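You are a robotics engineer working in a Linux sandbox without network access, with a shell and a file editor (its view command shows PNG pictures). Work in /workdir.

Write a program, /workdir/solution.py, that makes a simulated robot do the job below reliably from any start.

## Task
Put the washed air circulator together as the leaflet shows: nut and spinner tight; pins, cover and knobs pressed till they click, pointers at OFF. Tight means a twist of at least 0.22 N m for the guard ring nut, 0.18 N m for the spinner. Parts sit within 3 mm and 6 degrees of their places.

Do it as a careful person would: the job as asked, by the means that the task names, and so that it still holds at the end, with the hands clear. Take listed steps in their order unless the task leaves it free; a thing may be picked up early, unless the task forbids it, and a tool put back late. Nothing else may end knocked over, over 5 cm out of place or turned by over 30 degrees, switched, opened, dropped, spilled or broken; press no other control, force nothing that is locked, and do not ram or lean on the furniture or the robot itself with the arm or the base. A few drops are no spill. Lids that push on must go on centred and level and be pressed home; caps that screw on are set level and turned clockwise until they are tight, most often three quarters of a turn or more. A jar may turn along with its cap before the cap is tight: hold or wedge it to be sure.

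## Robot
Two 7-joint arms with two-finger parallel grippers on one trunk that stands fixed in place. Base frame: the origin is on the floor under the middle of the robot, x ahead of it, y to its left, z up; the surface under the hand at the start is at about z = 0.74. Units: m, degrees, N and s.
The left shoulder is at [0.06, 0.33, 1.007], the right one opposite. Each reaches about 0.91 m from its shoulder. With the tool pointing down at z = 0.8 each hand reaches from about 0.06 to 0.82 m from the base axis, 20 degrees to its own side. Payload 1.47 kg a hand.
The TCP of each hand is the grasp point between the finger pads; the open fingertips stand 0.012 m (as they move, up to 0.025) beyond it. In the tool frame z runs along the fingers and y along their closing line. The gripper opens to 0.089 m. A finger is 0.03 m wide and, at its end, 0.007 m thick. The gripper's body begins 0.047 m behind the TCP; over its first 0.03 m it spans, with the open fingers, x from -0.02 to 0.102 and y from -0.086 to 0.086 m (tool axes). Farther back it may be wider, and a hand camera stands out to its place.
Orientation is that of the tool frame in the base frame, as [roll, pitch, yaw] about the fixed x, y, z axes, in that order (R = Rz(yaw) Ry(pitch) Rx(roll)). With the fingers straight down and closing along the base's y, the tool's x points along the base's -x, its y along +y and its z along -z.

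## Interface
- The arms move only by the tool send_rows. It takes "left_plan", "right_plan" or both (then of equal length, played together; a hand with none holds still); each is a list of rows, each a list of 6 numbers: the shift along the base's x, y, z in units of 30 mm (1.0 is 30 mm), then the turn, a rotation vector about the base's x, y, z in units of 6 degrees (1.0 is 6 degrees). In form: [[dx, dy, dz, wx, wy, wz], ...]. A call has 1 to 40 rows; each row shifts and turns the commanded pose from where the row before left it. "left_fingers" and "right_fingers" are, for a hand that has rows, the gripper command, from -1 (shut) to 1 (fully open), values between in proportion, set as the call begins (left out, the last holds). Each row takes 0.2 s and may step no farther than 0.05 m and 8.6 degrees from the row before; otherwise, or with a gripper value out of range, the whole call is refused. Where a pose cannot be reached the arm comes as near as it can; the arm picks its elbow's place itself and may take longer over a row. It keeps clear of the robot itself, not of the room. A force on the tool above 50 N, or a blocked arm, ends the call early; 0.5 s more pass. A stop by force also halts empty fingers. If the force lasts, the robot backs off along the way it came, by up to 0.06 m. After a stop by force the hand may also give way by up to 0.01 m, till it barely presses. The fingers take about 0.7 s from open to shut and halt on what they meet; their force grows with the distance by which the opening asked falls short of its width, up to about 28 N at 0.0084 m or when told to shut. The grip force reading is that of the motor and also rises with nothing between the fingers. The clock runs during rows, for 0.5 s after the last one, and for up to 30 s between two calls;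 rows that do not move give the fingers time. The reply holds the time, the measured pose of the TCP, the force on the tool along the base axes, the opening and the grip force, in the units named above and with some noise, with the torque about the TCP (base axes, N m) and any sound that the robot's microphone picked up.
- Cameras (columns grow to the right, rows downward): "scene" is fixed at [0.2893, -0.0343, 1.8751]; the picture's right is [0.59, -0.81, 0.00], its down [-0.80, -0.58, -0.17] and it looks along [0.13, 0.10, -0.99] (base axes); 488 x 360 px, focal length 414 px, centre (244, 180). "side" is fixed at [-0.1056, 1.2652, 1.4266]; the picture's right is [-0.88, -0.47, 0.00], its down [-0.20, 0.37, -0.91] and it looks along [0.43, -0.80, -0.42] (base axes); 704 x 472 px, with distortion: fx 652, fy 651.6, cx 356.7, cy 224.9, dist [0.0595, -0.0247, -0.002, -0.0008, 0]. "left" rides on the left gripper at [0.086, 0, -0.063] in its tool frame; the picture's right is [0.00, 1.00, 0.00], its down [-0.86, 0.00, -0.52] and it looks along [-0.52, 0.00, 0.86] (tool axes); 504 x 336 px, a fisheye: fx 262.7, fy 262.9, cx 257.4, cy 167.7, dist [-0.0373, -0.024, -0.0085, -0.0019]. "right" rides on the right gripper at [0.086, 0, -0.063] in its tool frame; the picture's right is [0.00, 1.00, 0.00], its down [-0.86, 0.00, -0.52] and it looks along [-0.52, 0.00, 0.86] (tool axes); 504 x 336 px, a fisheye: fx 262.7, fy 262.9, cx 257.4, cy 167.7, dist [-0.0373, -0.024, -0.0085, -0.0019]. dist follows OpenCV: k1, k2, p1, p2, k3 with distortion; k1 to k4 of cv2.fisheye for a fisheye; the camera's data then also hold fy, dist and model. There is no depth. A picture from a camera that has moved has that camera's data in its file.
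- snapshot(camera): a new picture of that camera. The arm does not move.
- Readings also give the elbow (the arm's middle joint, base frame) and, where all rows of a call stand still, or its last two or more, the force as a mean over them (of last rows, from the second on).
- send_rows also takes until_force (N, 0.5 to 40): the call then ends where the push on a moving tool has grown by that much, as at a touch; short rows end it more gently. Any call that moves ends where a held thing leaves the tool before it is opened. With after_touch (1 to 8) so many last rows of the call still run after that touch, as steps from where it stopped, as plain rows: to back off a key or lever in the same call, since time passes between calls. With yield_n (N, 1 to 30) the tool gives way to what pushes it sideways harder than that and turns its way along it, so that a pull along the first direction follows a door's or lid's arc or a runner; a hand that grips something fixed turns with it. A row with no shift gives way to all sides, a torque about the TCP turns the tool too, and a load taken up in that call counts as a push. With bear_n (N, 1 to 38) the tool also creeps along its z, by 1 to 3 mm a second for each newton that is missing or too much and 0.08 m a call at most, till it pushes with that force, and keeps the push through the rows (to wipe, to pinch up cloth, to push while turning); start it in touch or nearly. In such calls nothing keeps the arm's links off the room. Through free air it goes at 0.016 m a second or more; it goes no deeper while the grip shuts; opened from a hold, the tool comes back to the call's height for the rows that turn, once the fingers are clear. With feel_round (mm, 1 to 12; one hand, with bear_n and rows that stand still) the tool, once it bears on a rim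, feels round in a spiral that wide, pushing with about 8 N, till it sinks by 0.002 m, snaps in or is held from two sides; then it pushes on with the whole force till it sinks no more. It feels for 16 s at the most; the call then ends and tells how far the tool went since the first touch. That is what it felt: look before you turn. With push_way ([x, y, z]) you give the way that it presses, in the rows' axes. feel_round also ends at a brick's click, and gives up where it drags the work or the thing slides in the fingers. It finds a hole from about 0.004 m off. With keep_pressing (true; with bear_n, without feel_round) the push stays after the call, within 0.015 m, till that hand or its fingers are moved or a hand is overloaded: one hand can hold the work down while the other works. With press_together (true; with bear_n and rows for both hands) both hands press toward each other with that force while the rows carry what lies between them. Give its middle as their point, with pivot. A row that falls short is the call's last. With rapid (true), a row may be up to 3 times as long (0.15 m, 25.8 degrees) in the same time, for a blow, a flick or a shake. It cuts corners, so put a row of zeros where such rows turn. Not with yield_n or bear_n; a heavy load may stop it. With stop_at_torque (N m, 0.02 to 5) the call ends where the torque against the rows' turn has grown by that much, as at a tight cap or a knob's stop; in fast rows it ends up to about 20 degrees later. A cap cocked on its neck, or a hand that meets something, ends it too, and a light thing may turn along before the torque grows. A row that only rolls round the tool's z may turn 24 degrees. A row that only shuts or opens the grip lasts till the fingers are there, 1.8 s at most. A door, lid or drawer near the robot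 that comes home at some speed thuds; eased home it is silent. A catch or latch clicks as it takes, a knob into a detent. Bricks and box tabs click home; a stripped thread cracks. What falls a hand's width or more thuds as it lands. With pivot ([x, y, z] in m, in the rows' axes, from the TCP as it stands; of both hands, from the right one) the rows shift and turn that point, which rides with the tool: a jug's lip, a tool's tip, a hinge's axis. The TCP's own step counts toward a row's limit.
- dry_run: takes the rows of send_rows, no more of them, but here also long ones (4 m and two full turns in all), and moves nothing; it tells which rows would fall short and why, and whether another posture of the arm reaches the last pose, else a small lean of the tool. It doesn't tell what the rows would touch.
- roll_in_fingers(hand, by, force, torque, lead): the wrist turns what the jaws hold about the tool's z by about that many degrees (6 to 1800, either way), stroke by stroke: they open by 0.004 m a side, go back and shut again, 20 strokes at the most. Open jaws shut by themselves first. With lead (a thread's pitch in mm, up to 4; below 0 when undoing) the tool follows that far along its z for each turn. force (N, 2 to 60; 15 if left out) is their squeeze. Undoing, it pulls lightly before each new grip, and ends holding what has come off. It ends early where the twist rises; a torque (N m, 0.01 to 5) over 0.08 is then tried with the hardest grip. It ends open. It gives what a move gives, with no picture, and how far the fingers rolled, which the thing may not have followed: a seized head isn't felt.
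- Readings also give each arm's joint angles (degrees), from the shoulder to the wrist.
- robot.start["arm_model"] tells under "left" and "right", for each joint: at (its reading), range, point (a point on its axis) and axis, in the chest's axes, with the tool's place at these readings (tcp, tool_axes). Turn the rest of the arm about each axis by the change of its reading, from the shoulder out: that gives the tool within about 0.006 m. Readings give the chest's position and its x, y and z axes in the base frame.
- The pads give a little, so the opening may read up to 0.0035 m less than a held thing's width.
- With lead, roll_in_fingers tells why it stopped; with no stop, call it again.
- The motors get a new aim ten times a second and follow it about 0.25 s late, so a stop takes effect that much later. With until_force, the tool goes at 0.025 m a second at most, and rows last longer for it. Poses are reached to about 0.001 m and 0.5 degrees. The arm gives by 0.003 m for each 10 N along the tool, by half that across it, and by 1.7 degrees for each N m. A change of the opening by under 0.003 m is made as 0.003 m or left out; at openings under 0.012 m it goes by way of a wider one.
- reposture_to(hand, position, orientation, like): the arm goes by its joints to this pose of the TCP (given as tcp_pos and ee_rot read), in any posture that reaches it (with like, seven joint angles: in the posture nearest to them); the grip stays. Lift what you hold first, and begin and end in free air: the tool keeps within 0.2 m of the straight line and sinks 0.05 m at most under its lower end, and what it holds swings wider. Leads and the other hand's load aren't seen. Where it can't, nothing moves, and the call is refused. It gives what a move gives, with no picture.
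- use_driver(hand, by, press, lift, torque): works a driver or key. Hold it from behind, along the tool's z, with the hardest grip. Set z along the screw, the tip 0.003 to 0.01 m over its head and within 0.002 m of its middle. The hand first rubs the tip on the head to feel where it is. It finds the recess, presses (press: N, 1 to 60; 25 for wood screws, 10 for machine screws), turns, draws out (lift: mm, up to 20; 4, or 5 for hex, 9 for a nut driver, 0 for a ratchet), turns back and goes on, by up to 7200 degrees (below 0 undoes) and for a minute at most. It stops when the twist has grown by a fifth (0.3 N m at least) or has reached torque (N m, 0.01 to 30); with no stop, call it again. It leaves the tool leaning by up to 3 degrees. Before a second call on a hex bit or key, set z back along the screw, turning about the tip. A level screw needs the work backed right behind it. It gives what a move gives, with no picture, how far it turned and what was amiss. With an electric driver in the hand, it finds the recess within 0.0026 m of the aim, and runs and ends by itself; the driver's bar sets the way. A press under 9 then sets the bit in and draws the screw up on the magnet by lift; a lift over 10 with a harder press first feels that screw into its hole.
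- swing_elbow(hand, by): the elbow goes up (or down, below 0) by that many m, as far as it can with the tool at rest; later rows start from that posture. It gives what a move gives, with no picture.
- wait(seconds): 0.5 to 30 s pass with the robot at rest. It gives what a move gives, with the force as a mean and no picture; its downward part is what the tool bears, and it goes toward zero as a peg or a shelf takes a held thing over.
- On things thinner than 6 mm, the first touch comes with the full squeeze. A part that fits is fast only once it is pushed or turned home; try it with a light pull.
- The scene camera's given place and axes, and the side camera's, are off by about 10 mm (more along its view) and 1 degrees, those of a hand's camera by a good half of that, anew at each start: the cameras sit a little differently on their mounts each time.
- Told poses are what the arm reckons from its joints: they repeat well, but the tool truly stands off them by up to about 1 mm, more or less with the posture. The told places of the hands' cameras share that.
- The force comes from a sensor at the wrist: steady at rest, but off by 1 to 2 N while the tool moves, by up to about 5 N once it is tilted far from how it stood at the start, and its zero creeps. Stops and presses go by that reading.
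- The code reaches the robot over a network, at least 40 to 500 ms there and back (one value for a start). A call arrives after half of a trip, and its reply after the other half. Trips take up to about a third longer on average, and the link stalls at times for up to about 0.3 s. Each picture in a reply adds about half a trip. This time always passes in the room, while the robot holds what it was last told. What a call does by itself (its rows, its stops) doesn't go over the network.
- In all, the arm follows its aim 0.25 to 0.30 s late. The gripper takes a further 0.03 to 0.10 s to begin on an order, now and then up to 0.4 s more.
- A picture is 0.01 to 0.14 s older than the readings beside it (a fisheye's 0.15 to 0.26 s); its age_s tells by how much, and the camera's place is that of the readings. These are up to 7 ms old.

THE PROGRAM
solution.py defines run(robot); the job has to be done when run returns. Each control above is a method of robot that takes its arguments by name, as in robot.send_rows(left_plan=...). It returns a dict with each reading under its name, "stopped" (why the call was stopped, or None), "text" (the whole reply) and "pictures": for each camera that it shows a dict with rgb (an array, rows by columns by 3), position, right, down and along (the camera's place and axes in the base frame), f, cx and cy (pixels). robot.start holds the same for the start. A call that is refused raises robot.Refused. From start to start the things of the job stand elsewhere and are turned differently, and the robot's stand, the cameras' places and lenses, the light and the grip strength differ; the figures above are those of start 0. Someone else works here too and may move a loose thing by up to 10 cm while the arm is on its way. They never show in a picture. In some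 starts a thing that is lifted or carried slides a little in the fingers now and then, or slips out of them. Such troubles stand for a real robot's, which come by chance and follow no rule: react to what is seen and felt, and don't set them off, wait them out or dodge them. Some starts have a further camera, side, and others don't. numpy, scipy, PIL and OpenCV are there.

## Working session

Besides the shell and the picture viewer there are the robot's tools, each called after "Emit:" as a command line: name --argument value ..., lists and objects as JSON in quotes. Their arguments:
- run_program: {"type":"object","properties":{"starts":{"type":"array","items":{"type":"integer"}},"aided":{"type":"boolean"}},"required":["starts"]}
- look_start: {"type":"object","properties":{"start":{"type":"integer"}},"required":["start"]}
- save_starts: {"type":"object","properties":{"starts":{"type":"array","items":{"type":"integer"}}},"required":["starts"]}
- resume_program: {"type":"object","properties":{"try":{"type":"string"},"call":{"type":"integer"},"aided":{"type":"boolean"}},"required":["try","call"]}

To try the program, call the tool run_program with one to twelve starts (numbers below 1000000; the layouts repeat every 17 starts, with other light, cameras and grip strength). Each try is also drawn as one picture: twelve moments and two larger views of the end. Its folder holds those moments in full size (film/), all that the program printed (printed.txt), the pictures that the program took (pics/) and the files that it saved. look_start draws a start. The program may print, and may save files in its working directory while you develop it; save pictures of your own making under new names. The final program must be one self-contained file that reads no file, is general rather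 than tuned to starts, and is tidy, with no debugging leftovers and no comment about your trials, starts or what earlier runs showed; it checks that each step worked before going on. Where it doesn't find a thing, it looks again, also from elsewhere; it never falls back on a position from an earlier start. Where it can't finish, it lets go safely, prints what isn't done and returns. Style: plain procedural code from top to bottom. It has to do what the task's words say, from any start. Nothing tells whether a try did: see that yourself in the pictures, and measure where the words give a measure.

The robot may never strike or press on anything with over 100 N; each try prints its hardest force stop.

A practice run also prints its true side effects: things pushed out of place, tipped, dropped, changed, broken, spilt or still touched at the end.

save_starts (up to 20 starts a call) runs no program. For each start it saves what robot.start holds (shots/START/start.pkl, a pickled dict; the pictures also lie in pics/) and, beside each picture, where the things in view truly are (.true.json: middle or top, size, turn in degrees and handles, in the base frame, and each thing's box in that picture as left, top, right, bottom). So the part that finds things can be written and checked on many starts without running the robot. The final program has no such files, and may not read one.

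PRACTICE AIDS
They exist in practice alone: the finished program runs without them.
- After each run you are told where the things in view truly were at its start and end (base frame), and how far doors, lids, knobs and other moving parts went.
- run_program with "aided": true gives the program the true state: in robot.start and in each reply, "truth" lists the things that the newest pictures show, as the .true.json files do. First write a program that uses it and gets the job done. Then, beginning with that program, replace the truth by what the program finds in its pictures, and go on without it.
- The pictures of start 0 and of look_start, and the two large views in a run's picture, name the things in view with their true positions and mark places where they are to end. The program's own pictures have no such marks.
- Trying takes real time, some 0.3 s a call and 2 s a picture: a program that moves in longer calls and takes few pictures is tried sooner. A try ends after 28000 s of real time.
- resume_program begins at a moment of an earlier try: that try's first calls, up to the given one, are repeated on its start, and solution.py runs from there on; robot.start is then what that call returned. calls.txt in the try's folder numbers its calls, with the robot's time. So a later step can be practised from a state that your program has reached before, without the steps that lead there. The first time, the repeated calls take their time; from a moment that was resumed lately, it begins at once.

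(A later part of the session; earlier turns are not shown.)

```bash
cd /workdir && cat src/j_pins.py src/k_job.py
```

```text
# ---------------------------------------------------------------- the pins

PINS = [name for name in PARTS if kind(name) == 'pin']
DICE = np.random.default_rng(0)


def sockets():
    return [frame for name, frame in where.items() if kind(name) == 'socket']


def pin_hand(name):
    return 'left' if where[name][1, 3] > 0.15 else 'right'


def pin_from(name, views):
    """How a pin lies or stands where its head was seen, and the share of its edges that agree."""
    head = apply(where[name], HEAD)
    guesses = [lying(upright(*head[:2], floor(head), yaw)) for yaw in range(0, 360, 30)]
    guesses += [raised(frame, 0.003) for frame in sockets() if length((frame[:3, 3] - head)[:2]) < 0.02]
    fits = [max((refit(name, guess, views, (8, 5, 3, 2)) for guess in guesses), key=lambda found: found[1])]
    frame = fits[0][0]
    if not stands(frame) and clearance(apply(frame, np.outer([0, 0.004, 0.008], UP)), PINS).min() < 0.002:
        fits += [refit(name, lying(bed(frame), tilt), views, (8, 5, 3, 2)) for tilt in (8, 14, 20, 26)]
    return max(fits, key=lambda found: found[1])


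def study_pins(name):
    """Looks closely at a pin, and at the sockets and other pins that lie near it."""
    hand = pin_hand(name)
    call_on(hand)
    point = apply(where[name], HEAD)
    views = [look(hand, point, 0.17, turn, lean) for turn, lean in ((55, 0), (-55, 0), (0, 30))]
    for socket in [thing for thing in where if kind(thing) == 'socket' and length(where[thing][:3, 3] - point) < 0.1]:
        frame, share = fit('socket', where[socket], views, SLIDE, (5, 3, 2))
        if share > 0.5:
            where[socket] = frame
    for near in [pin for pin in PINS if pin in set(where) - fixed and length(apply(where[pin], HEAD) - point) < 0.07]:
        frame, share = pin_from(near, views)
        if share > 0.4:
            where[near] = frame
        elif near == name:
            del where[name]
            raise Setback('the pin is not where it was')


def bed(frame):
    """The upright frame on the floor under a lying pin's head, with the stem along its -x."""
    head = apply(frame, HEAD)
    return upright(*head[:2], floor(head), heading(frame[:3, 2]))


def slanted_grips():
    """Tool frames, in a lying pin's frame, that take its head from so far behind that it can be turned upright."""
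    grips = [tips_at(np.array([0.002, 0, 0.0015]), 180, lean, 0.014, -0.015) for lean in (57, 62, 52)]
    return inverse(lying(np.eye(4))) @ np.array(grips)


# Ways to pinch a lying pin: across its head, end to end, and by the head's two faces above the stem. Each has the hand's
# turn from the pin's axis, the width, the two spots to be pressed, and how far the fingertips may go past them.
PINCHES = [(turn + flip, width, np.array(spots), depths) for turn, width, spots, depths in (
    (0, 0.014, [(0, -0.007, 0.02), (0, 0.007, 0.02)], (0.0015, 0.008)),
    (90, 0.027, [(0, 0, 0), (0, 0, 0.027)], (0.0015, 0.008)),
    (90, 0.014, [(-0.006, 0, 0.013), (-0.006, 0, 0.027)], (0.002, 0.003))) for flip in (0, 180)]


def pin_grips(settings, hand, name, turn, width, spots):
    """Costs, tool frames and gaps of grips on a lying pin; in a narrow place only a corner of the pads gets round it.

    The settings are the hand's skew and lean, how far the spots lie in from the pads' tips and off their middle,
    and how far along the head it is taken. The fingers' slanted backs may wedge the tray aside a little.
    """
    pin, (skew, lean, deep, offset, along) = where[name], settings
    spots = apply(pin, spots + np.outer(along * (turn % 180 == 0), UP)[:, None])
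    frames = tool_frame(np.c_[spots.mean(1), heading(pin[:3, 2]) + turn + skew, lean])
    corners = [(0, side * radius, z) for side in (-1, 1) for radius, z in ((0.003, 0.027 - width), (0.007, 0.013), (0.007, 0.027))]
    across = apply(inverse(frames) @ pin, corners)[..., 1]
    frames[:, :3, 3] = apply(frames, np.c_[-offset, (across.max(1) + across.min(1)) / 2, deep - fingertip(width)][:, None])[:, 0]
    gaps, on_pad, shut = np.ptp(across, axis=1) + 0.004, apply(inverse(frames), spots), finger_points(width, 0.003, 0.27)
    points = apply(frames, shut + np.sign(shut * [0, 1, 0]) * (gaps - width)[:, None, None] / 2)
    margins = [np.minimum(0.015 - abs(on_pad[..., 0]), fingertip(width) - on_pad[..., 2]).min(1),
               clearance(np.hstack([points, apply(frames, shut)]), fixed | {name}).min(1),
               3 * (points[..., 2].min(1) - bed(pin)[2, 3]),
               clearance(apply(frames, hand_points(width, 0.03)[len(finger_points(width, 0.03)):]), [name], True).min(1)]
    costs = (np.maximum(1 - np.array(margins) / 0.0045, 0) ** 2).sum(0)
    return costs + 0.3 * burden(strain(hand, frames)) + abs(skew) / 100 + abs(lean) / 300, frames, gaps


def any_grip(hand, name):
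    """The tool frame, width and gap that get round a lying pin best, whichever way it then sits in the fingers."""
    options = []
    for *pinch, depths in PINCHES[:6 if where[name][2, 2] > -0.05 else 4]:
        bounds = [(-25, 25), (-30, 56), depths, (-0.0135, 0.0135), (-0.005, 0.005)]
        best = differential_evolution(lambda settings: pin_grips(settings, hand, name, *pinch)[0], bounds, maxiter=25, popsize=12,
                                      seed=DICE, polish=False, updating='deferred', vectorized=True)
        costs, frames, gaps = pin_grips(best.x[:, None], hand, name, *pinch)
        options.append((costs[0] + DICE.uniform(0, 0.2), frames[0], pinch[1], gaps[0]))
    return min(options, key=lambda option: option[0])[1:]


def lay_out(name):
    """Takes a lying pin from wherever it is and lays it in the open, with its stem pointing away from the right arm."""
    hand = pin_hand(name)
    frame, width, gap = any_grip(hand, name)
    grip, slanted = inverse(lying(bed(where[name]))) @ frame, slanted_grips()[0]
    points = [apply(where['tray 1'], (x, y, 0.004)) for x in (-0.03, 0.02, 0.07) for y in (-0.07, 0, 0.07)]
    turns_off = np.array([0, 15, -15, 30, -30, 60, -60, 90, -90, 135, -135, 180])
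    spots = np.array([lying(upright(*point, bearing('right', point) + 180 + turn)) for point in points for turn in turns_off])
    costs = 3 * burden(strain(hand, spots @ grip), crowding(spots @ grip, width, width + 0.02, [name]))
    costs += np.minimum(burden(strain('right', spots @ slanted), crowding(spots @ slanted, 0.014, 0.04, [name])), 8)
    spot = spots[np.argmin(costs + np.tile(abs(turns_off), len(points)) / 30)]
    call_on(hand)
    fingers(hand, gap)
    travel(hand, raised(frame, 0.04))
    grasp(hand, name, frame, width, 0.0015, 0.002)
    if glide(hand, raised(aim[hand], 0.005), step=0.002, rest=2) or push(hand)[2] < -1.2:
        glide(hand, frame, step=0.002)
        let_go(hand)
        raise Setback('the pin does not come free')
    lift(hand, 0.025)
    travel(hand, raised(spot @ grip, 0.025))
    settle(hand, raised(spot @ grip, 0.012))
    bear_down(hand, raised(spot @ grip, -0.006), 2)
    let_go(hand, spot)


def stand_up(name):
    """Stands a lying pin in a free socket."""
    taken = [frame[:3, 3] for pin, frame in where.items() if pin in PINS and stands(frame)]
    free = [frame for frame in sockets() if all(length(frame[:3, 3] - point) > 0.015 for point in taken)]
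    seats = np.vstack([all_round(raised(frame, 0.010)) for frame in free])
    for _ in range(3):
        cost, hand, grip, seat = choose(name, slanted_grips(), seats, ['right'])
        if cost < 3.2 and where[name][2, 2] > -0.05:
            pick(hand, name, grip)
            insert(hand, seat, 0.006, 0.0025)
            return let_go(hand, raised(seat, -0.007))
        lay_out(name)
        study_pins(name)
    raise Setback('the pin does not come to lie in the open')


def next_pin(name):
    """Gives the name to the handiest loose pin: one that stands, else the one with most room round it."""
    find(name)
    ring = 0.02 * toward(np.arange(0, 360, 30.0))
    best = max((pin for pin in PINS if pin in where and pin not in fixed),
               key=lambda pin: stands(where[pin]) + np.minimum(clearance(apply(where[pin], HEAD) + ring, [pin]), 0.01).mean())
    where[best], where[name] = where[name], where[best]


# ---------------------------------------------------------------- the steps of the leaflet

def bring(name, seats, depth, slack):
    """Takes a part from where it was last seen to one of its seats, given in the body's frame. Returns the hand and the seat."""
    _, hand, grip, seat = choose(name, upright_grips(kind(name)), where['body'] @ seats)
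    if not hand:
        raise Setback(f'there is no way to take the {kind(name)}')
    seat = inverse(where['body']) @ seat
    locate(hand)
    pick(hand, name, grip)
    insert(hand, where['body'] @ seat, depth, slack)
    return hand, where['body'] @ seat


def install(name, seats, depth, slack=0.002):
    hand, seat = bring(name, seats, depth, slack)
    fixed.add(name)
    let_go(hand, seat)


def fit_knob(name):
    seat = upright(*STEMS[int(name[-1]) - 1], 0.028)[None]
    if name not in fixed:
        find(name)
        install(name, seat, 0.010)
    for _ in range(3):
        if name in fast:
            return
        view = look(link['hand'], apply(where[name], 0.017 * UP), 0.16, 0, 40)
        frame, share = read_pointer(where[name], view)
        if max(share, fit('knob', where[name], [view])[1]) < 0.35:
            forget(name)
            raise Setback('the knob is not on its stem')
        if share < 0.5 or abs(heading((inverse(where['body']) @ frame)[:3, 0])) < 4:
            return press(name)
        where[name] = frame
        install(name, seat, 0.010)
    raise Setback('the knob does not point at OFF')


def fit_rear_guard(name):
    if name not in fixed:
        find(name)
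        install(name, upright(z=0.100)[None], 0.018)
    frame, share = fit(name, where[name], two_views(link['hand'], 0.12), FLAT)
    if share < 0.4:
        raise Setback('the rear guard is not seen on its place')
    where[name] = frame


def fit_nut(name):
    if name not in turns:
        find(name)
        install(name, all_round(upright(z=0.110)), 0.008)
        turns[name] = 0
    tighten(name, 0.0013, 0.109, 0.22)
    where[name] = on_body(z=0.103)


def fit_impeller(name):
    if name not in fixed:
        find(name)
        install(name, all_round(upright(z=0.124)), 0.037)


def fit_spinner(name):
    if name not in turns:
        find(name)
        install(name, all_round(upright(z=0.157)), 0.004, 0.0015)
        turns[name] = 0
    tighten(name, 0.0012, 0.155, 0.18)
    where[name] = on_body(z=0.150)


def fit_front_guard(name):
    seat = inverse(where['body']) @ raised(where['rear guard'], 0.036)
    lugs = [(x, y, 0) for x, y in LUGS]
    if name not in fixed:
        find(name)
        install(name, seat[None], 0.005)
    for allowed in (0.0022, 0.0026, 0.003):
        frame, share = fit(name, where[name], two_views(link['hand'], 0.14), FLAT)
        if share < 0.4:
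            raise Setback('the front guard is not seen on its place')
        where[name] = frame
        if length(apply(frame, lugs) - apply(where['body'] @ seat, lugs)).max() < allowed:
            return
        install(name, seat[None], 0.005)
    raise Setback('the lugs of the guards do not meet')


def work_in(hand, name):
    """Works a pin that is in the front guard's lug on into the rear guard's, moving the loose front guard round about."""
    seat, clicks = raised(load(hand), (where['rear guard'] - load(hand))[2, 3] + 0.037), link['clicks']
    for shift in PROBES:
        probe(hand, shift @ seat, 10)
        if (load(hand) - seat)[2, 3] < 0.002:
            bear_down(hand, raised(tool(hand), -0.01 * (link['clicks'] == clicks)), 20, 0.003)
            fixed.add(name)
            if link['clicks'] > clicks:
                fast.add(name)
            return let_go(hand)
    raise Setback('the pin does not go into the rear guard')


def fit_pin(name):
    if name not in fixed:
        next_pin(name)
        study_pins(name)
        if not stands(where[name]):
            stand_up(name)
            study_pins(name)
        if not stands(where[name]):
            raise Setback('the pin does not stand in its socket')
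        seat = inverse(where['body']) @ where['front guard'] @ upright(*LUGS[PINS.index(name)], 0.006)
        work_in(bring(name, all_round(seat), 0.003, 0.0015)[0], name)
    if name not in fast:
        press(name)


def fit_cover(name):
    if name not in fixed:
        find(name)
        install(name, all_round(inverse(where['body']) @ raised(where['front guard'], 0.048)), 0.006, 0.004)
    if name not in fast:
        press(name)


# ---------------------------------------------------------------- the job

def put_back(hand):
    """Returns the held part to where it was taken."""
    back = where[held[hand][0]] @ inverse(held[hand][1])
    lift(hand, 0.02)
    travel(hand, raised(back, 0.03))
    settle(hand, raised(back, 0.015))
    bear_down(hand, raised(back, -0.004))
    let_go(hand)


def recover():
    """Frees the hand at work after a setback."""
    hand = link['hand']
    if wall_gap(hand, reading(hand, 'joint angles')) < -0.01:
        note(link['robot'].swing_elbow(hand=hand, by=0.1))
    aim[hand] = tool(hand)
    if holds(hand):
        return put_back(hand)
    if hand in held:
        forget(held.pop(hand)[0])
    if room(hand, aim[hand]) < 0.02:
        fingers(hand, min(reading(hand, 'opening') + 0.006, WIDE))
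        lift(hand, 0.03)


def set_down():
    """Lowers a part that is still held onto whatever lies below it, and lets go."""
    hand = link['hand']
    if holds(hand):
        glide(hand, raised(aim[hand], TABLE - load(hand)[2, 3]), step=0.005, until_force=4)
        let_go(hand)


def persist(step, *arguments, tries=7):
    """Does a step, and after a setback frees the hand and does it again. Tells whether it worked."""
    for attempt in range(tries):
        try:
            if attempt:
                recover()
            step(*arguments)
            return True
        except (Setback, link['robot'].Refused) as trouble:
            print(f'Setback: {trouble}')
    return False


def run(robot):
    link.update(robot=robot, hand='left')
    note(robot.start)
    fixed.add('body')
    for hand in HANDS:
        aim[hand], mount[hand] = tool(hand), np.zeros(6)
    ready = persist(find_body, tries=2) and all(persist(calibrate, hand) and persist(survey, hand) for hand in HANDS)
    steps = {'knob 1': fit_knob, 'knob 2': fit_knob, 'rear guard': fit_rear_guard, 'nut': fit_nut, 'impeller': fit_impeller,
             'spinner': fit_spinner, 'front guard': fit_front_guard, **dict.fromkeys(PINS, fit_pin), 'cover': fit_cover}
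    for name in list(steps):
        if not (ready and persist(steps[name], name)):
            break
        del steps[name]
    if steps and ready:
        persist(recover, tries=2)
        persist(set_down, tries=1)
    for hand in HANDS if ready else ():
        persist(park, hand, tries=2)
    print('Not done: ' + ', '.join(steps) if steps else 'The air circulator is put together.')
```

```bash
cd /workdir && cat src/e_see.py src/g_find.py src/h_survey.py
```

```text
# ---------------------------------------------------------------- cameras

def view_of(hand, picture):
    turn = Rotation.from_matrix(np.stack([picture['right'], picture['down'], picture['along']], 1))
    rgb = picture['rgb'].astype(np.float32)
    lit = rgb[rgb.min(-1) > 40]
    rgb /= np.median(lit / lit.mean(-1, keepdims=True), 0)
    told = nudge(np.r_[picture['position'], turn.as_rotvec()])
    return dict(picture, rgb=rgb, hand=hand, told=told, tool=told @ inverse(CAMERA), opening=float(reading(hand, 'opening')))


def snap(hand):
    return view_of(hand, link['robot'].snapshot(camera=hand)['pictures'][hand])


def look(hand, point, distance, turn=0, lean=25):
    """A picture of a point from about that distance, turn from the arm's bearing and lean."""
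    options = []
    for share in (1, 0.6, 0.2):
        for extra in (0, 0.03, 0.06, 0.1):
            for more in (0, -8, 8, -16, 16, -26, 26, -36, 36, -50):
                frame = tool_frame([0, 0, 0, bearing(hand, point) + share * turn, np.clip(lean + more, -25, 66)])
                options.append(upright(*(point - apply(frame @ CAMERA, (distance + extra) * UP))) @ frame)
    options = np.array(options)
    travel(hand, options[np.argmin(np.maximum(strain(hand, options), 0.85) + 10 * (room(hand, options, WIDE) < 0.02))])
    if reading(hand, 'opening') < WIDE - 0.005:
        fingers(hand, WIDE)
    return snap(hand)


def eye(view):
    return view['told'] @ nudge(mount[view['hand']])


def project(view, points):
    """Fisheye pixels of points that are given in the camera's frame."""
    radius = length(points[..., :2]) + 1e-12
    angle = np.minimum(np.arctan2(radius, points[..., 2]), 1.25)
    bent = angle * np.polyval(np.r_[view['dist'][::-1], 1], angle ** 2)
    return points[..., :2] * (bent / radius)[..., None] * [view['f'], view['fy']] + [view['cx'], view['cy']]


def in_sight(view, points):
    """Which points lie in the picture and not behind the gripper."""
    pixels = project(view, apply(inverse(eye(view)), points))
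    seen = (pixels > 5).all(-1) & (pixels < np.array(view['rgb'].shape[1::-1]) - 6).all(-1)
    seen &= length(pixels - [view['cx'], view['cy']]) < 0.92 * view['f']
    origin = (inverse(view['tool']) @ eye(view))[:3, 3]
    rays = apply(inverse(view['tool']), points) - origin + 1e-9
    tip, half = fingertip(view['opening']), view['opening'] / 2
    boxes = [((-0.016, half - 0.0008, -0.1), (0.016, half + 0.008, tip + 0.001)),
             ((-0.016, half, -0.1), (0.016, half + 0.016, tip - 0.006)),
             ((-0.018, half - 0.006, -0.1), (0.018, half + 0.03, tip - 0.034)),
             ((-0.03, 0, -0.1), (0.03, 0.08, -0.04))]
    for box in boxes:
        for mirror in ([1, 1, 1], [1, -1, 1]):
            ends = (np.multiply(box, mirror) - origin) / rays[..., None, :]
            seen &= ends.min(-2).max(-1) > np.minimum(ends.max(-2).min(-1), 1)
    return seen


def sample(view, pixels):
    pixels = pixels.astype(np.float32)
    return cv2.remap(view['rgb'], pixels[..., 0], pixels[..., 1], cv2.INTER_CUBIC)


def colours(view, points):
    return sample(view, project(view, apply(inverse(eye(view)), points)))


# ---------------------------------------------------------------- finding things in a picture

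CYAN = (-1, 1, 0)
# Pairs of circles (tint, middle, height, inner radius, outer radius) between which a thing stands out.
MARKS = {
    'body': [(DARK, AXIS, 0.109, 0.008, 0.030)] * 2 + [(LIGHT, (x, y), 0.025, 0.018, 0.042) for x in (-0.11, 0.06) for y in (-0.055, 0.055)],
    'tray': [(LIGHT, (x, y), 0.008, 0.014, 0.036) for x in (-0.13, 0.13) for y in (-0.14, 0.14)],
    'knob': [(BLUE, AXIS, 0.009, 0.010, 0.020)],
    'cover': [(BLUE, AXIS, 0.012, 0.018, 0.027)],
    'spinner': [(ORANGE, AXIS, 0.009, 0.012, 0.021)],
    'pin': [(ORANGE, AXIS, 0.007, 0.005, 0.013)],
    'nut': [(DARK, AXIS, 0.008, 0.020, 0.031), (DARK, AXIS, 0.008, 0.020, 0.004)],
    'impeller': [(CYAN, AXIS, 0.026, 0.013, 0.086), (CYAN, AXIS, 0.015, 0.06, 0.086), (LIGHT, AXIS, 0.026, 0.01, 0.001)],
    'rear guard': [(BLUE, AXIS, 0.003, 0.022, 0.011), (BLUE, AXIS, 0.038, 0.086, 0.1)],
    'front guard': [(LIGHT, AXIS, 0.054, 0.018, 0.008), (LIGHT, AXIS, 0.007, 0.086, 0.097)],
}
# What tells a thing's turn: (tint, radius, height, where it lies in the thing's frame).
POINTERS = {'knob': (LIGHT, 0.008, 0.0174, [180]), 'rear guard': (RED, 0.0315, 0.003, [180]),
            'front guard': (LIGHT, 0.104, 0.009, [180, -60, 60]), 'pin': (ORANGE, 0.015, 0.007, [180])}


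def shade(view, points, tint):
    return np.log(np.maximum(colours(view, points), 0) + 8) @ np.array(tint, np.float32)


def spots(view, shape, around, reach, step=0.003):
    """Frames near `around` at which a thing stands out in the view, the likeliest first, with their scores."""
    across = np.arange(-reach, reach + 1e-9, step)
    grid = np.stack(np.meshgrid(across, across, [0]), -1)[:, :, 0]
    ring = toward(np.arange(0, 360, 30.0))
    score = np.zeros(grid.shape[:2], np.float32)
    for tint, middle, height, inner, outer in MARKS[shape]:
        middles = apply(around, grid + np.r_[middle, height])
        within, without = (shade(view, (middles[:, :, None] + r * ring).reshape(len(grid), -1, 3), tint) for r in (inner, outer))
        if not sum(tint):
            without = np.maximum(without, 0)
        contrast = np.tanh((within - without) / 0.5).reshape(score.shape + (-1,)).mean(-1)
        score += contrast * in_sight(view, middles) / len(MARKS[shape])
    smooth = cv2.GaussianBlur(score, (0, 0), 0.7)
    peaks = (smooth == cv2.dilate(smooth, np.ones((5, 5)))) & (score > 0.15)
    order = np.argsort(-score[peaks])
    return [(around @ upright(*at), value) for at, value in zip(grid[peaks][order], score[peaks][order])]


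def turned(view, shape, frame):
    """The frame, turned about its axis to where the thing's pointer is seen."""
    if shape not in POINTERS:
        return frame
    tint, radius, height, angles = POINTERS[shape]
    turns = np.arange(-180, 180.0) / len(angles)
    points = apply(frame, radius * toward(turns[:, None] + angles) + height * UP)
    values, seen = shade(view, points, tint), in_sight(view, points)
    values = np.where(seen, values, np.median(values)).mean(1)
    weights = np.maximum(values - (values.max() + np.median(values)) / 2, 0) * (abs(wrap((turns - turns[values.argmax()]) * len(angles))) < 40)
    return frame @ upright(yaw=heading(weights @ toward(turns * len(angles))) / len(angles))


# ---------------------------------------------------------------- looking the table over

PARTS = ['rear guard', 'front guard', 'impeller', 'cover', 'spinner', 'knob 1', 'knob 2', 'nut', 'pin 1', 'pin 2', 'pin 3']
SIDE = {'left': 1, 'right': -1}
HEAD = 0.020 * UP


def on_body(x=0.0, y=0.0, z=0.0):
    return where['body'] @ upright(x, y, z)


def on_bench(x=0.0, y=0.0, z=0.0):
    return link['bench'] @ upright(x, y, z)


def half(frame):
    """The hand on whose half of the table a frame lies."""
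    return HANDS[int(apply(inverse(link['bench']), frame[:3, 3])[1] < 0)]


def best_spot(shape, views, around, reach):
    """The frame at which a large thing fits best in any of the views, and the share of its edges that agree."""
    fits = [fit(shape, frame, [view], FLAT, (14, 9, 6, 4, 3, 2)) + (score,)
            for view in views for frame, score in spots(view, shape, around, reach, 0.005)[:5]]
    return max(fits, key=lambda found: found[1] + found[2], default=(None, 0))[:2]


def find_body():
    """Finds the body from where the hands stand, or else from a few other places."""
    around = upright(0.6, 0.05, TABLE)
    views = [view_of(hand, link['robot'].start['pictures'][hand]) for hand in HANDS]
    for x, y in ((0.5, 0.15), (0.6, 0.3), (0.4, 0.0), (None, None)):
        frame, share = best_spot('body', views, around, 0.32)
        if share > 0.42:
            where['body'] = link['bench'] = frame
            return
        if x:
            reposture('left', tool_frame([x, y, 1.08, 0, 20]))
            views = [snap('left')]
    raise Setback('the body is not to be seen')


def calibrate(hand):
    """Looks at the body from all round, to learn where it stands and how the hand's camera is mounted."""
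    call_on(hand)
    point = on_body(-0.03, 0, 0.06)[:3, 3]
    way = np.sign(reading(hand, 'joint angles')[6]) * SIDE[hand] or 1
    views = [look(hand, point, 0.23, way * turn, lean) for turn, lean in ((125, -5), (65, 25), (0, 45), (0, 10), (-65, 25), (-125, -5))]
    frame = best_spot('body', views[3:4], where['body'], 0.12)[0]
    frame, share = fit('body', where['body'] if frame is None else frame, views, FLAT, (20, 14, 9, 6, 4, 3, 2, 2), calibrate=True)
    if share < 0.5:
        mount[hand] = np.zeros(6)
        raise Setback(f'the {hand} camera does not agree with the shape of the body')
    where['body'] = frame
    if length((frame - link['bench'])[:3, 3]) < 0.03:
        link['bench'] = frame


def lying(frame, tilt=0):
    """The frame of a pin whose head lies at the origin of an upright frame, with its stem along -x and raised by the tilt."""
    return frame @ nudge([0.007, 0, 0, 0, np.radians(90 + tilt), 0]) @ upright(-0.007, 0, -0.027)


def stands(frame):
    return frame[2, 2] > 0.8


def hidden(view, shape, frame):
    """Whether a part at this frame would be inside or behind a known thing, the leaflet or the wall."""
    middle = apply(frame, BULK[shape][0][1] * 0.75 * UP)
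    way = eye(view)[:3, 3] - middle
    line = middle + np.arange(0, 0.3, 0.006)[:, None] * way / length(way)
    skip = [name for name in where if kind(name) in ('tray', 'socket')]
    return clearance(np.vstack([line, np.r_[middle[:2], TRAY_FLOOR + 0.002]]), skip).min() < 0.001


def refit(name, frame, views, windows=(6, 4, 3, 2)):
    """Fits a thing that rests on the table or a tray."""
    if 'guard' in name:
        return max((fit(name, frame @ upright(yaw=yaw), views, FLAT, windows) for yaw in (0, 4, -4, 8, -8, 12, -12)), key=lambda found: found[1])
    if stands(frame):
        return fit(name, frame, views, SLIDE, windows)
    return fit(name, frame, views, (0.01, 0.01, 0, 0, 0, 0.3), windows, upright(*apply(frame, HEAD)))


def read_pointer(frame, view):
    """A knob's frame from its white pointer, and the share of the pointer's edges that agree."""
    return fit('pointer', turned(view, 'knob', frame), [view], (0.004, 0.004, 0, 0, 0, 0.3), (5, 3, 2, 2))


def sightings(shape, views, around):
    """Where loose things of a shape show in the views, the surest first."""
    found = []
    for view in views:
        spotted = [frame for frame, score in spots(view, shape, around, 0.24) if score > 0.45 and apply(inverse(link['bench']), frame[:3, 3])[0] > -0.22]
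        for frame in [frame for frame in spotted[:40] if not hidden(view, shape, frame)][:6]:
            ray = frame[:3, 3] - eye(view)[:3, 3]
            frame = turned(view, shape, upright(*(ray * (floor(frame[:3, 3]) - frame[2, 3]) / ray[2])) @ frame)
            found.append(refit(shape, lying(frame) if shape == 'pin' else frame, [view]) + (view,))
        if shape == 'pin':
            found += [refit(shape, raised(frame, 0.003), [view], (2, 2)) + (view,) for name, frame in where.items() if kind(name) == 'socket']
    return sorted((sighting for sighting in found if sighting[1] > 0.45), key=lambda sighting: -sighting[1])


def survey(hand, variant=0):
    """Looks over the hand's half of the table and notes where the loose parts lie."""
    call_on(hand)
    side, turn = SIDE[hand], (0, 35, -35)[variant % 3]
    points = [on_bench(-0.07, side * y, 0.01)[:3, 3] for y in ((0.30,) if hand == 'left' and not variant else (0.17, 0.36))]
    views = [look(hand, point, 0.30, turn, 25) for point in points]
    around, tray = on_bench(-0.02, side * 0.25), f'tray {HANDS.index(hand)}'
    frame, share = best_spot('tray', views, around, 0.12)
    if share > 0.4:
        where[tray] = fit('tray', frame, views, FLAT, (3, 2))[0]
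        for number, at in enumerate(SOCKETS if hand == 'right' else []):
            where[f'socket {number}'] = where[tray] @ upright(*at, 0.004)
    for name in set(PARTS) - fixed:
        if name in where and half(where[name]) == hand:
            del where[name]
    for shape in dict.fromkeys(map(kind, PARTS)):
        names = [name for name in PARTS if kind(name) == shape and name not in where]
        for frame, _, view in sightings(shape, views, raised(around, 0.004)) if names else []:
            if names and not hidden(view, shape, frame):
                where[names.pop(0)] = frame


def find(name):
    """Surveys the table until the part shows, unless it sits on the body."""
    if name in fixed:
        return
    hand = half(where[name]) if name in where else 'right'
    for variant in range(6):
        survey(hand, variant // 2)
        if name in where:
            return
        hand = other(hand)
    raise Setback(f'the {kind(name)} is not to be seen')


def two_views(hand, height):
    """Pictures of the assembly from two sides."""
    call_on(hand)
    point = on_body(-0.01, 0, height)[:3, 3]
    way = np.sign(reading(hand, 'joint angles')[6]) * -SIDE[hand] or 1
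    return [look(hand, point, 0.22, way * turn, 45) for turn in (45, -45)]


def locate(hand):
    """Learns anew where the assembly stands, as this arm and its camera reckon it."""
    name = next(name for name in ('front guard', 'rear guard', 'body') if name in fixed)
    views, old = two_views(hand, 0.06 if name == 'body' else 0.13), where[name]
    places = [old] + [frame for frame, _ in spots(views[0], name, old, 0.11, 0.005)[:2]]
    frame, share = old, 0
    for guess in [place @ upright(yaw=yaw) for place in places for yaw in (0, -6, 6, -12, 12, -18, -24)]:
        if share < 0.55:
            found = fit(name.replace('rear guard', 'rim'), guess, views, (0.02, 0.02, 0.002, 0, 0, 0.2), (12, 8, 5, 3, 2))
            frame, share = found if found[1] > share else (frame, share)
    if share < 0.55 - 0.05 * sum(kind(part) == 'pin' for part in fixed):
        raise Setback(f'the {name} is not where it was')
    change = raised(frame, (old - frame)[2, 3]) @ inverse(old)
    for part in fixed:
        where[part] = change @ where[part]
```

```bash
cd /workdir && cat src/f_fit.py dev/tail.py dev/mk.sh dev/res.py dev/e2.py dev/mock.py; ls runs | tail -20
```

```text
# ---------------------------------------------------------------- shapes and how they are fitted to pictures

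# Weights on red, green and blue that tell a part from what lies round it.
LIGHT, DARK, BLUE, ORANGE, RED = (0.33, 0.33, 0.33), (-0.33, -0.33, -0.33), (-1, 0, 1), (1, 0, -1), (1, -0.5, -0.5)
BLACK = (0.4, 0, -1.1)

# Cylinders (tint, middle, radius, bottom, top) show their outline and hide what is behind them.
POSTS = {
    'body': [(DARK, AXIS, 0.0155, 0.100, 0.118), (None, AXIS, 0.040, 0.05, 0.100), (None, AXIS, 0.005, 0.1, 0.161),
             (RED, PEG, 0.0017, 0.100, 0.107), (None, (0, 0.047), 0.015, 0.026, 0.09), (None, (0, -0.047), 0.015, 0.026, 0.09)],
    'knob': [(BLUE, AXIS, 0.0133, 0.001, 0.016)],
    'nut': [(BLACK, AXIS, 0.0252, 0.0005, 0.014)],
    'spinner': [(ORANGE, AXIS, 0.0147, 0.001, 0.017)],
    'cover': [(BLUE, AXIS, 0.0207, 0.008, 0.0157), (BLUE, AXIS, 0.014, 0, 0.008)],
    'pin': [(ORANGE, AXIS, 0.0068, 0.013, 0.0262), (ORANGE, AXIS, 0.0025, 0.0008, 0.013)],
}
# Circles (tint inside, middle, radius, height, half): half is 1 for the near, -1 for the far one, 0 for both.
RIM = [(BLUE, AXIS, 0.0892, 0.0405, -1)] + [ring for lug in LUGS for ring in ((DARK, lug, 0.003, 0.040, 0), (BLUE, lug, 0.0095, 0.040, -1))]
RINGS = {
    'body': [(LIGHT, AXIS, 0.040, 0.100, -1)],
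    'nut': [(DARK, AXIS, 0.0164, 0.014, -1), (LIGHT, AXIS, 0.025, 0.014, 1)],
    'socket': [(LIGHT, AXIS, 0.011, 0.016, 0), (DARK, AXIS, 0.0033, 0.016, 0)],
    'impeller': [(DARK, AXIS, 0.0037, 0.026, 0), (LIGHT, AXIS, 0.019, 0.026, 0)],
    'rear guard': [(BLUE, AXIS, 0.040, 0.003, 0), (ORANGE, AXIS, 0.0166, 0.0027, 0), (RED, PEG, 0.0053, 0.003, 0),
                   *RIM],
    'rim': RIM,
    'front guard': [(LIGHT, AXIS, 0.021, 0.054, 0), (DARK, AXIS, 0.0142, 0.0535, 0), (LIGHT, AXIS, 0.0893, 0.005, 1)]
    + [(DARK, lug, 0.003, 0.009, 0) for lug in LUGS] + [(LIGHT, lug, 0.0095, 0.009, -1) for lug in LUGS],
}
# Rounded boxes (tint, middle, half sizes, corner radius, height, half).
PLATES = {'body': [(LIGHT, (-0.025, 0), (0.114, 0.084), 0.029, 0.025, -1)],
          'tray': [(LIGHT, AXIS, (0.155, 0.165), 0.015, 0.011, -1)],
          'pointer': [(LIGHT, (-0.0076, 0), (0.0055, 0.0013), 0.0013, 0.0174, 0)]}


def crosses(points, origin, post, reach):
    """Whether rays from the origin through the points meet a cylinder within `reach` times their length."""
    _, middle, radius, bottom, top = post
    rays, start = points - origin + 1e-9, origin[:2] - middle
    ends = (np.array([bottom + 2e-4, top - 2e-4]) - origin[2]) / rays[:, 2:]
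    first, last = ends.min(1), np.minimum(ends.max(1), reach)
    nearest = np.clip(-(rays[:, :2] @ start) / (rays[:, :2] ** 2).sum(1), first, last)
    return (first < last) & (length(start + nearest[:, None] * rays[:, :2]) < radius - 2e-4)


def edges(shape, origin):
    """The edge points of a shape that show from the origin, with their tangents, outward normals and tints."""
    found = []

    def rim(tint, middle, radius, height, half, sizes=(0, 0)):
        normals = toward(np.linspace(0, 360, int(16 + radius * 700), endpoint=False) + 3)
        points = np.r_[middle, height] + radius * normals + np.sign(normals) * np.r_[sizes, 0]
        for axis in np.flatnonzero(sizes[::-1]):
            for normal in (np.eye(3)[axis], -np.eye(3)[axis]):
                run = np.linspace(-1, 1, 14)[:, None] * np.eye(3)[1 - axis] * sizes[1 - axis]
                points = np.r_[points, np.r_[middle, height] + normal * (sizes[axis] + radius) + run]
                normals = np.r_[normals, normal + 0 * run]
        keep = half * ((origin - points) * normals).sum(1) >= 0
        found.append((points[keep], np.cross(UP, normals[keep]), normals[keep], tint))

    for ring in RINGS.get(shape, []):
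        rim(*ring)
    for tint, middle, sizes, radius, height, half in PLATES.get(shape, []):
        rim(tint, middle, radius, height, half, np.subtract(sizes, radius))
    posts = POSTS.get(shape, [])
    for tint, middle, radius, bottom, top in (post for post in posts if post[0]):
        rim(tint, middle, radius, top, np.sign(top - origin[2]))
        rim(tint, middle, radius, bottom, np.sign(origin[2] - bottom))
        spread = np.degrees(np.arccos(min(radius / length(origin[:2] - middle), 1)))
        normals = toward(heading(origin[:2] - middle) + np.repeat([-spread, spread], 5))
        heights = np.tile(np.linspace(bottom, top, 7)[1:-1], 2)
        found.append((np.r_[middle, 0] + radius * normals + heights[:, None] * UP, UP + 0 * normals, normals, tint))
    points, tangents, normals = (np.vstack([edge[i] for edge in found]) for i in range(3))
    tints = np.vstack([np.tile(edge[3], (len(edge[0]), 1)) for edge in found])
    keep = np.ones(len(points), bool)
    for post in posts:
        keep &= ~crosses(points, origin, post, 1 if shape in RINGS else 9)
    return points[keep], tangents[keep], normals[keep], tints[keep]


def match(view, name, frame, window):
    """Looks across each edge point for the picture's edge: points, their edges' pixels and normals, and how many were sought."""
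    to_camera = inverse(eye(view)) @ frame
    points, tangents, normals, tints = edges(kind(name), inverse(to_camera)[:3, 3])
    pixels, ahead, outside = (project(view, apply(to_camera, points + 1e-4 * way)) for way in (0, tangents, normals))
    along = (ahead - pixels) / (length(ahead - pixels)[:, None] + 1e-12)
    across = along[:, ::-1] * [1, -1]
    across *= np.sign(((outside - pixels) * across).sum(1))[:, None]
    steps = np.arange(-window - 1, window + 1.1, 0.5)
    lines = pixels[:, None] + steps[:, None] * across[:, None]
    profile = sum((sample(view, lines + k * along[:, None]) * tints[:, None]).sum(-1) for k in (-1, 0, 1)) / 3
    fall = profile[:, :-2] - profile[:, 2:]
    peak = np.argmax(fall[:, 1:-1] * np.exp(-0.5 * (steps[2:-2] / window) ** 2), 1)
    before, top, after = (fall[np.arange(len(peak)), peak + k] for k in range(3))
    offset = steps[peak + 2] + 0.5 * np.clip(0.5 * (before - after) / np.minimum(before - 2 * top + after, -1e-6), -1, 1)
    seen = in_sight(view, apply(frame, points))
    good = seen & (top > 3)
    return points[good], (pixels + offset[:, None] * across)[good], across[good], seen.sum()


FLAT, SLIDE = (0.02, 0.02, 0, 0, 0, 0.2), (0.02, 0.02, 0, 0, 0, 0)


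def fit(name, frame, views, play=SLIDE, windows=(8, 5, 3, 2), about=None, calibrate=False):
    """Moves a thing's frame onto its edges in the views, within its play along and about the axes of `about`.

    With calibrate, the camera's mount is fitted too. Returns the frame and the share of its edges that agree.
    """
    hand, about = views[0]['hand'], frame if about is None else about
    local = inverse(about) @ frame
    play = np.r_[play, np.array([0.01] * 3 + [0.02] * 3) * calibrate]
    values = np.r_[np.zeros(6), mount[hand]]
    free = play > 0

    def misfit(chosen):
        values[free] = chosen
        gaps = []
        for view, (points, pixels, across, _) in zip(views, matches):
            to_camera = inverse(view['told'] @ nudge(values[6:])) @ about @ nudge(values[:6]) @ local
            gaps.append(dot(project(view, apply(to_camera, points)) - pixels, across))
        return np.concatenate(gaps + [chosen / play[free]])

    for window in windows:
        matches = [match(view, name, about @ nudge(values[:6]) @ local, window) for view in views]
        result = least_squares(misfit, values[free], loss='cauchy', f_scale=max(0.35, window / 6), x_scale=play[free], max_nfev=10)
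        gaps = misfit(result.x)[:-free.sum()]
        mount[hand] = values[6:].copy()
    return about @ nudge(values[:6]) @ local, (abs(gaps) < 0.8).sum() / max(sum(found[3] for found in matches), 12)




# ======================= development log (not part of the program)
import pickle, functools, time, traceback
DEV = dict(log=open('log.txt', 'w'), snaps=[], depth=0, truth=[], calls=0)
np.set_printoptions(precision=1, suppress=True, linewidth=200)
DEV_NAMES={'fan body':'body','rear guard':'rear guard','fan impeller':'impeller','front guard':'front guard','guard ring nut':'nut','spinner':'spinner','centre cover':'cover','locking pin':'pin','control knob':'knob','guard tray':'tray','blade tray':'tray'}
def dlog(*a):
    print('%6.1f'%link['reply'].get('time_s',0) if 'reply' in link else '', '#%d'%DEV['calls'], ' '*DEV['depth'], *a, file=DEV['log']); DEV['log'].flush()
def dtruth(k,F):
    out=[]; k={'pointer':'knob','rim':'rear guard'}.get(k,k)
    for t in DEV['truth']:
        if DEV_NAMES.get(t['name'])!=k: continue
        c=np.array(t['centre'],float); h={'body':.161,'rear guard':.041,'front guard':.054,'knob':.0165,'nut':.014,'spinner':.018,'cover':.018,'impeller':.026,'pin':.027,'tray':.02}[k]
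        off={'body':0.025,'rear guard':-0.0043,'front guard':0.009,'impeller':-0.0033}.get(k,0)
        mine=apply(F,[-off,0,h/2]); out.append((length(mine-c),'err %s true %s yaw %s/%.0f tilt %s/%.0f'%((mine-c)*1000,t['centre'],t['yaw'],heading(F[:3,2]) if F[2,2]<0.7 else heading(F[:3,0])-90,t['tilt'],np.degrees(np.arccos(np.clip(F[2,2],-1,1))))))
    return min(out)[1] if out else ''
def dpose(F):
    p=tool_pose(F); return '(%.4f %.4f %.4f s%.0f l%.0f)'%tuple(p)
class DevRobot:
    def __init__(s,r): s.r=r; s.start=r.start; s.Refused=r.Refused
    def __getattr__(s,n):
        def f(**kw):
            DEV['calls']+=1
            try: r=getattr(s.r,n)(**kw)
            except s.Refused as e:
                DEV['calls']-=1; dlog('REFUSED',n,np.array(kw.get('position',0))*1000,np.array(kw.get('like',0)).round(),'from',reading(kw.get('hand','right'),'joint angles').round(),str(e)[:300]); raise
            if n=='snapshot':
                p=dict(r['pictures'][kw['camera']]); DEV['truth']=r.get('truth') or []
                p.update(read={k:v for k,v in link['reply'].items() if k not in('pictures','text','truth')},truth=r.get('truth'),hand=kw['camera'],mount={h:m.copy() for h,m in mount.items()},where=dict(where),held=dict(held),call=DEV['calls'],fixed=set(fixed),bench=link.get('bench'),fast=set(fast),turns=dict(turns))
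                p['rgb']=cv2.imencode('.jpg',p['rgb'],[cv2.IMWRITE_JPEG_QUALITY,97,cv2.IMWRITE_JPEG_SAMPLING_FACTOR,cv2.IMWRITE_JPEG_SAMPLING_FACTOR_444])[1]
                with open('snaps.pks','ab') as g: pickle.dump(p,g)
                return r
            h=kw.get('hand') or ('left' if 'left_plan' in kw else 'right'); old=link['reply']; link['reply']=r
            ex={k:v for k,v in r.items() if k not in('stopped','text','time_s','chest position','chest axes','truth','pictures','stops so far') and not k.startswith(('left','right','stopped in'))}
            opts={k:v for k,v in kw.items() if not k.endswith('_plan') and k not in('hand','position','orientation','like')}
            dlog('.',n[:4],h[0],len(kw.get(h+'_plan',[])),opts or '',dpose(tool(h)),'F',r.get(h+'_mean force',r[h+'_wrist_force']),'Tz',r[h+'_torque'][2],'o',r[h+'_opening'],'q3 %.0f q7 %.0f q5 %.0f q6 %.0f'%tuple(r[h+'_joint angles'][i] for i in(2,6,4,5)),'ey %.3f'%r[h+'_elbow'][1],(r['stopped'] or '')[:150],ex or '')
            link['reply']=old
            return r
        return f
def dwrap(n,after=None):
    f=globals().get(n)
    if f is None: return
    @functools.wraps(f)
    def g(*a,**k):
        quiet=n in('fit','refit','choose')
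        if not quiet: dlog('>',n,*[x for x in a if isinstance(x,(str,int,float))])
        DEV['depth']+=1
        try: r=f(*a,**k)
        except Exception as e: dlog('!',n,repr(e)); raise
        finally: DEV['depth']-=1
        if after: after(r,*a,**k)
        return r
    globals()[n]=g
def dfit(r,name,frame,views,*a,**k):
    if not DEV.get('mute'): dlog('fit',name,'moved',(r[0]-frame)[:3,3]*1000,'share %.2f'%r[1],dtruth(kind(name),r[0]))
def dmute(n):
    f=globals()[n]
    def g(*a,**k):
        DEV['mute']=True
        try: return f(*a,**k)
        finally: DEV['mute']=False
    globals()[n]=g
dmute('sightings'); dmute('best_spot'); dmute('study_pins')
dwrap('study_pins',lambda r,n: [dlog('  ',p,dtruth('pin',where[p])) for p in PINS if p in where and p not in fixed])
dwrap('any_grip',lambda r,*a: dlog('  grip',dpose(r[0]),r[1:],'crowd',crowding(r[0],r[1],r[2],[a[1]],0.003),'strain',strain(a[0],r[0])))
dwrap('fit',dfit)
dwrap('choose',lambda r,*a,**k: dlog('choose',a[0],'cost %.2f'%r[0],*([r[1],dpose(where[a[0]]@r[2]),dpose(r[3]@r[2])] if r[1] else [])))
dwrap('survey',lambda r,*a,**k: dlog('  seen',*['%s(%.0f,%.0f)'%(n,*(1000*apply(inverse(where['body']),where[n][:3,3])[:2])) for n in PARTS if n in where and n not in fixed]))
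dwrap('calibrate',lambda r,h: dlog('  mount',mount[h]*1000))
dwrap('regard',lambda r,h,**k: dlog('  in hand',held[h][1][:3,3]*1000,dtruth(kind(held[h][0]),load(h))))
for n in [n for n in list(globals()) if n.startswith('fit_')]+'pick insert bring work_in caught let_go press tighten install find recover put_back stand_up lay_out locate grasp examine'.split(): dwrap(n)
dev_run=run
def run(robot):
    try: dev_run(DevRobot(robot))
    except Exception as e:
        dlog(traceback.format_exc()); print(repr(e))
cd /workdir; cat src/[a-z]_*.py dev/tail.py $@ > solution.py; python -c "import ast;ast.parse(open('solution.py').read())"
# python res.py RUN:START SNAPCALL body.py  -> solution.py that restores the state of that snapshot and runs body's go()
import sys,pickle,base64,subprocess
from v import *
P=loadp(sys.argv[1]); p=P[int(sys.argv[2])]; st=s.link['robot'].start
def plain(x):
    if isinstance(x,np.ndarray): return 'np.array(%r)'%x.tolist()
    if isinstance(x,dict): return '{'+', '.join('%r: %s'%(k,plain(v)) for k,v in x.items())+'}'
    if isinstance(x,(tuple,list)): return '('+''.join(plain(v)+', ' for v in x)+')'
    if isinstance(x,(np.floating,np.integer)): return repr(x.item())
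    return repr(x)
state={k:p.get(k) for k in('mount','where','held','fixed','fast','turns','bench','extra')}
state['start']={k:st[k] for k in('chest position','arm_model')}
txt='\nSTATE = '+plain(state)+'\n'+open(sys.argv[3]).read()+'''
def run(robot):
    r=DevRobot(robot); now=robot.start; r.start=dict(now,**STATE['start']); link['robot']=r; note(now); link['bench']=STATE['bench']
    for k in('mount','where','held','fixed','fast','turns'): globals()[k].update(STATE[k])
    for k,v in (STATE['extra'] or {}).items(): globals()[k].update(v)
    for h in HANDS: aim[h]=tool(h)
    try: go()
    except Exception as e:
        dlog(traceback.format_exc()); print(repr(e))
'''
open('/tmp/extra.py','w').write(txt); subprocess.run(['sh','/workdir/dev/mk.sh','/tmp/extra.py'])
def go():
    link['hand']='left'
    persist(fit_cover,'cover',tries=3)
    for h in HANDS: park(h)
    for t in DEV['truth']: dlog(t['name'],t['centre'],t['yaw'],t['tilt'])
# kinematic mock of the robot: catches logic errors and checks the travel paths
from t9 import *
import traceback
class Mock:
    class Refused(Exception): pass
    def __init__(m,st):
        m.start=st; m.F={h:s.tool(h) for h in s.HANDS}; m.q={h:s.reading(h,'joint angles') for h in s.HANDS}; m.o={h:0.0888 for h in s.HANDS}
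        m.n=dict(rows=0,repo=0); m.gap=9; m.room=(9,); m.heard=None
    def wall(m,g,h,how):
        m.gap=min(m.gap,g)
        if g<-0.004: print('   wall %.4f'%g,STEP[0],h,how,pp(m.F[h]),m.q[h].round(),[f.name for f in traceback.extract_stack()][-8:-3])
    def reply(m):
        r=dict(stopped=None,heard=m.heard); m.heard=None
        for h in s.HANDS:
            r.update({h+'_tcp_pos':m.F[h][:3,3],h+'_ee_rot':Rotation.from_matrix(m.F[h][:3,:3]).as_euler('xyz',degrees=True),h+'_wrist_force':np.zeros(3),h+'_torque':np.zeros(3),h+'_opening':m.o[h],h+'_joint angles':m.q[h]})
        return r
    def send_rows(m,**k):
        h='left' if 'left_plan' in k else 'right'; m.n['rows']+=1; assert 1<=len(k[h+'_plan'])<=40
        for row in k[h+'_plan']:
            row=np.array(row); assert s.length(row[:3])*0.03<=0.05,row; assert s.length(row[3:])*6<=8.6 or abs(abs(row[3:]@m.F[h][:3,2])-s.length(row[3:]))<1e-3,row
            G=np.eye(4); G[:3,:3]=Rotation.from_rotvec(row[3:]*6,degrees=True).as_matrix()@m.F[h][:3,:3]; G[:3,3]=m.F[h][:3,3]+0.03*row[:3]; m.F[h]=G
        m.q[h]=s.posture(h,m.F[h])[1]; m.wall(s.wall_gap(h,m.q[h]),h,'rows')
        if h+'_fingers' in k: m.o[h]=max((k[h+'_fingers']+1)/2*0.0888,WIDTH[0] if k[h+'_fingers']==-1 else 0)
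        if PRESS[0] and m.o[h]==0 and m.F[h][2,3]<PRESS[0]: m.heard='snap'
        return m.reply()
    def reposture_to(m,hand,position,orientation,like):
        m.n['repo']+=1; J=np.linspace(m.q[hand],like,30); m.wall(s.wall_gap(hand,J).min(),hand,'repo')
        r=s.room(hand,s.reckon(hand,J)).min()
        if r<m.room[0]: m.room=(round(r,4),STEP[0],hand)
        m.q[hand]=np.array(like); m.F[hand]=s.nudge(np.r_[position,Rotation.from_euler('xyz',orientation,degrees=True).as_rotvec()]); return m.reply()
WIDTH=[0]; PRESS=[0]; STEP=['']
s.snap=lambda h:dict(hand=h,told=s.tool(h)@s.CAMERA); s.fit=lambda n,f,*a,**k:(f,0.9); s.read_pointer=lambda f,v:(f,0.9); s.spots=lambda *a:[]
def wrap(n,pre,post=lambda:0):
    f=getattr(s,n)
    def g(*a,**k):
        pre(*a)
        try: return f(*a,**k)
        finally: post()
    setattr(s,n,g)
wrap('grasp',lambda h,n,f,w,*a:WIDTH.__setitem__(0,w),lambda:WIDTH.__setitem__(0,0))
wrap('press',lambda n:PRESS.__setitem__(0,s.where[n][2,3]+s.BULK[s.kind(n)][0][1]+0.028),lambda:PRESS.__setitem__(0,0))
def survey(hand,variant=0):
    s.call_on(hand)
    for y in (0.17,0.36): s.look(hand,s.on_bench(-0.07,s.SIDE[hand]*y,0.01)[:3,3],0.30,(0,35,-35)[variant%3],25)
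def tighten(name,*a): s.locate('left'); s.fast.add(name)
def calibrate(hand):
    s.call_on(hand); point=s.on_body(-0.03,0,0.06)[:3,3]; way=np.sign(s.reading(hand,'joint angles')[6])*s.SIDE[hand] or 1
    for turn,lean in ((125,-5),(65,25),(0,45),(0,10),(-65,25),(-125,-5)): s.look(hand,point,0.23,way*turn,lean)
s.survey,s.tighten,s.calibrate,s.find_body=survey,tighten,calibrate,lambda:None
s.pin_from=lambda n,v:(s.where[n],0.9)
for n in [n for n in dir(s) if n.startswith('fit_')]: wrap(n,lambda name:STEP.__setitem__(0,name))
ch=s.choose
def choose(n,*a):
    r=ch(n,*a)
    if r[1] and r[0]>2.5 and len(a)<3: print('   choose',n,'%.1f'%r[0],r[1],pp(s.where[n]@r[2]),pp(r[3]@r[2]),'strain %.2f %.2f'%(s.strain(r[1],s.where[n]@r[2]),s.strain(r[1],r[3]@r[2])))
    return r
s.choose=choose
for S in map(int,sys.argv[1:]):
    setup(S); s.held.clear(); s.fast.clear(); s.turns.clear(); m=Mock(s.link['robot'].start); t=time.time(); STEP[0]='start'
    try: s.run(m)
    except Exception as e: print(repr(e))
    print(S,m.n,'wall gap %.4f'%m.gap,'room',m.room,'%.0fs'%(time.time()-t),flush=True)
023_start1
023_start10
023_start15
023_start7
023_start9
024_start1
025_start0
025_start1
025_start12
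025_start14
025_start16
025_start2
025_start3
025_start4
025_start5
025_start7
025_start8
025_start9
026_start9
027_start9
```

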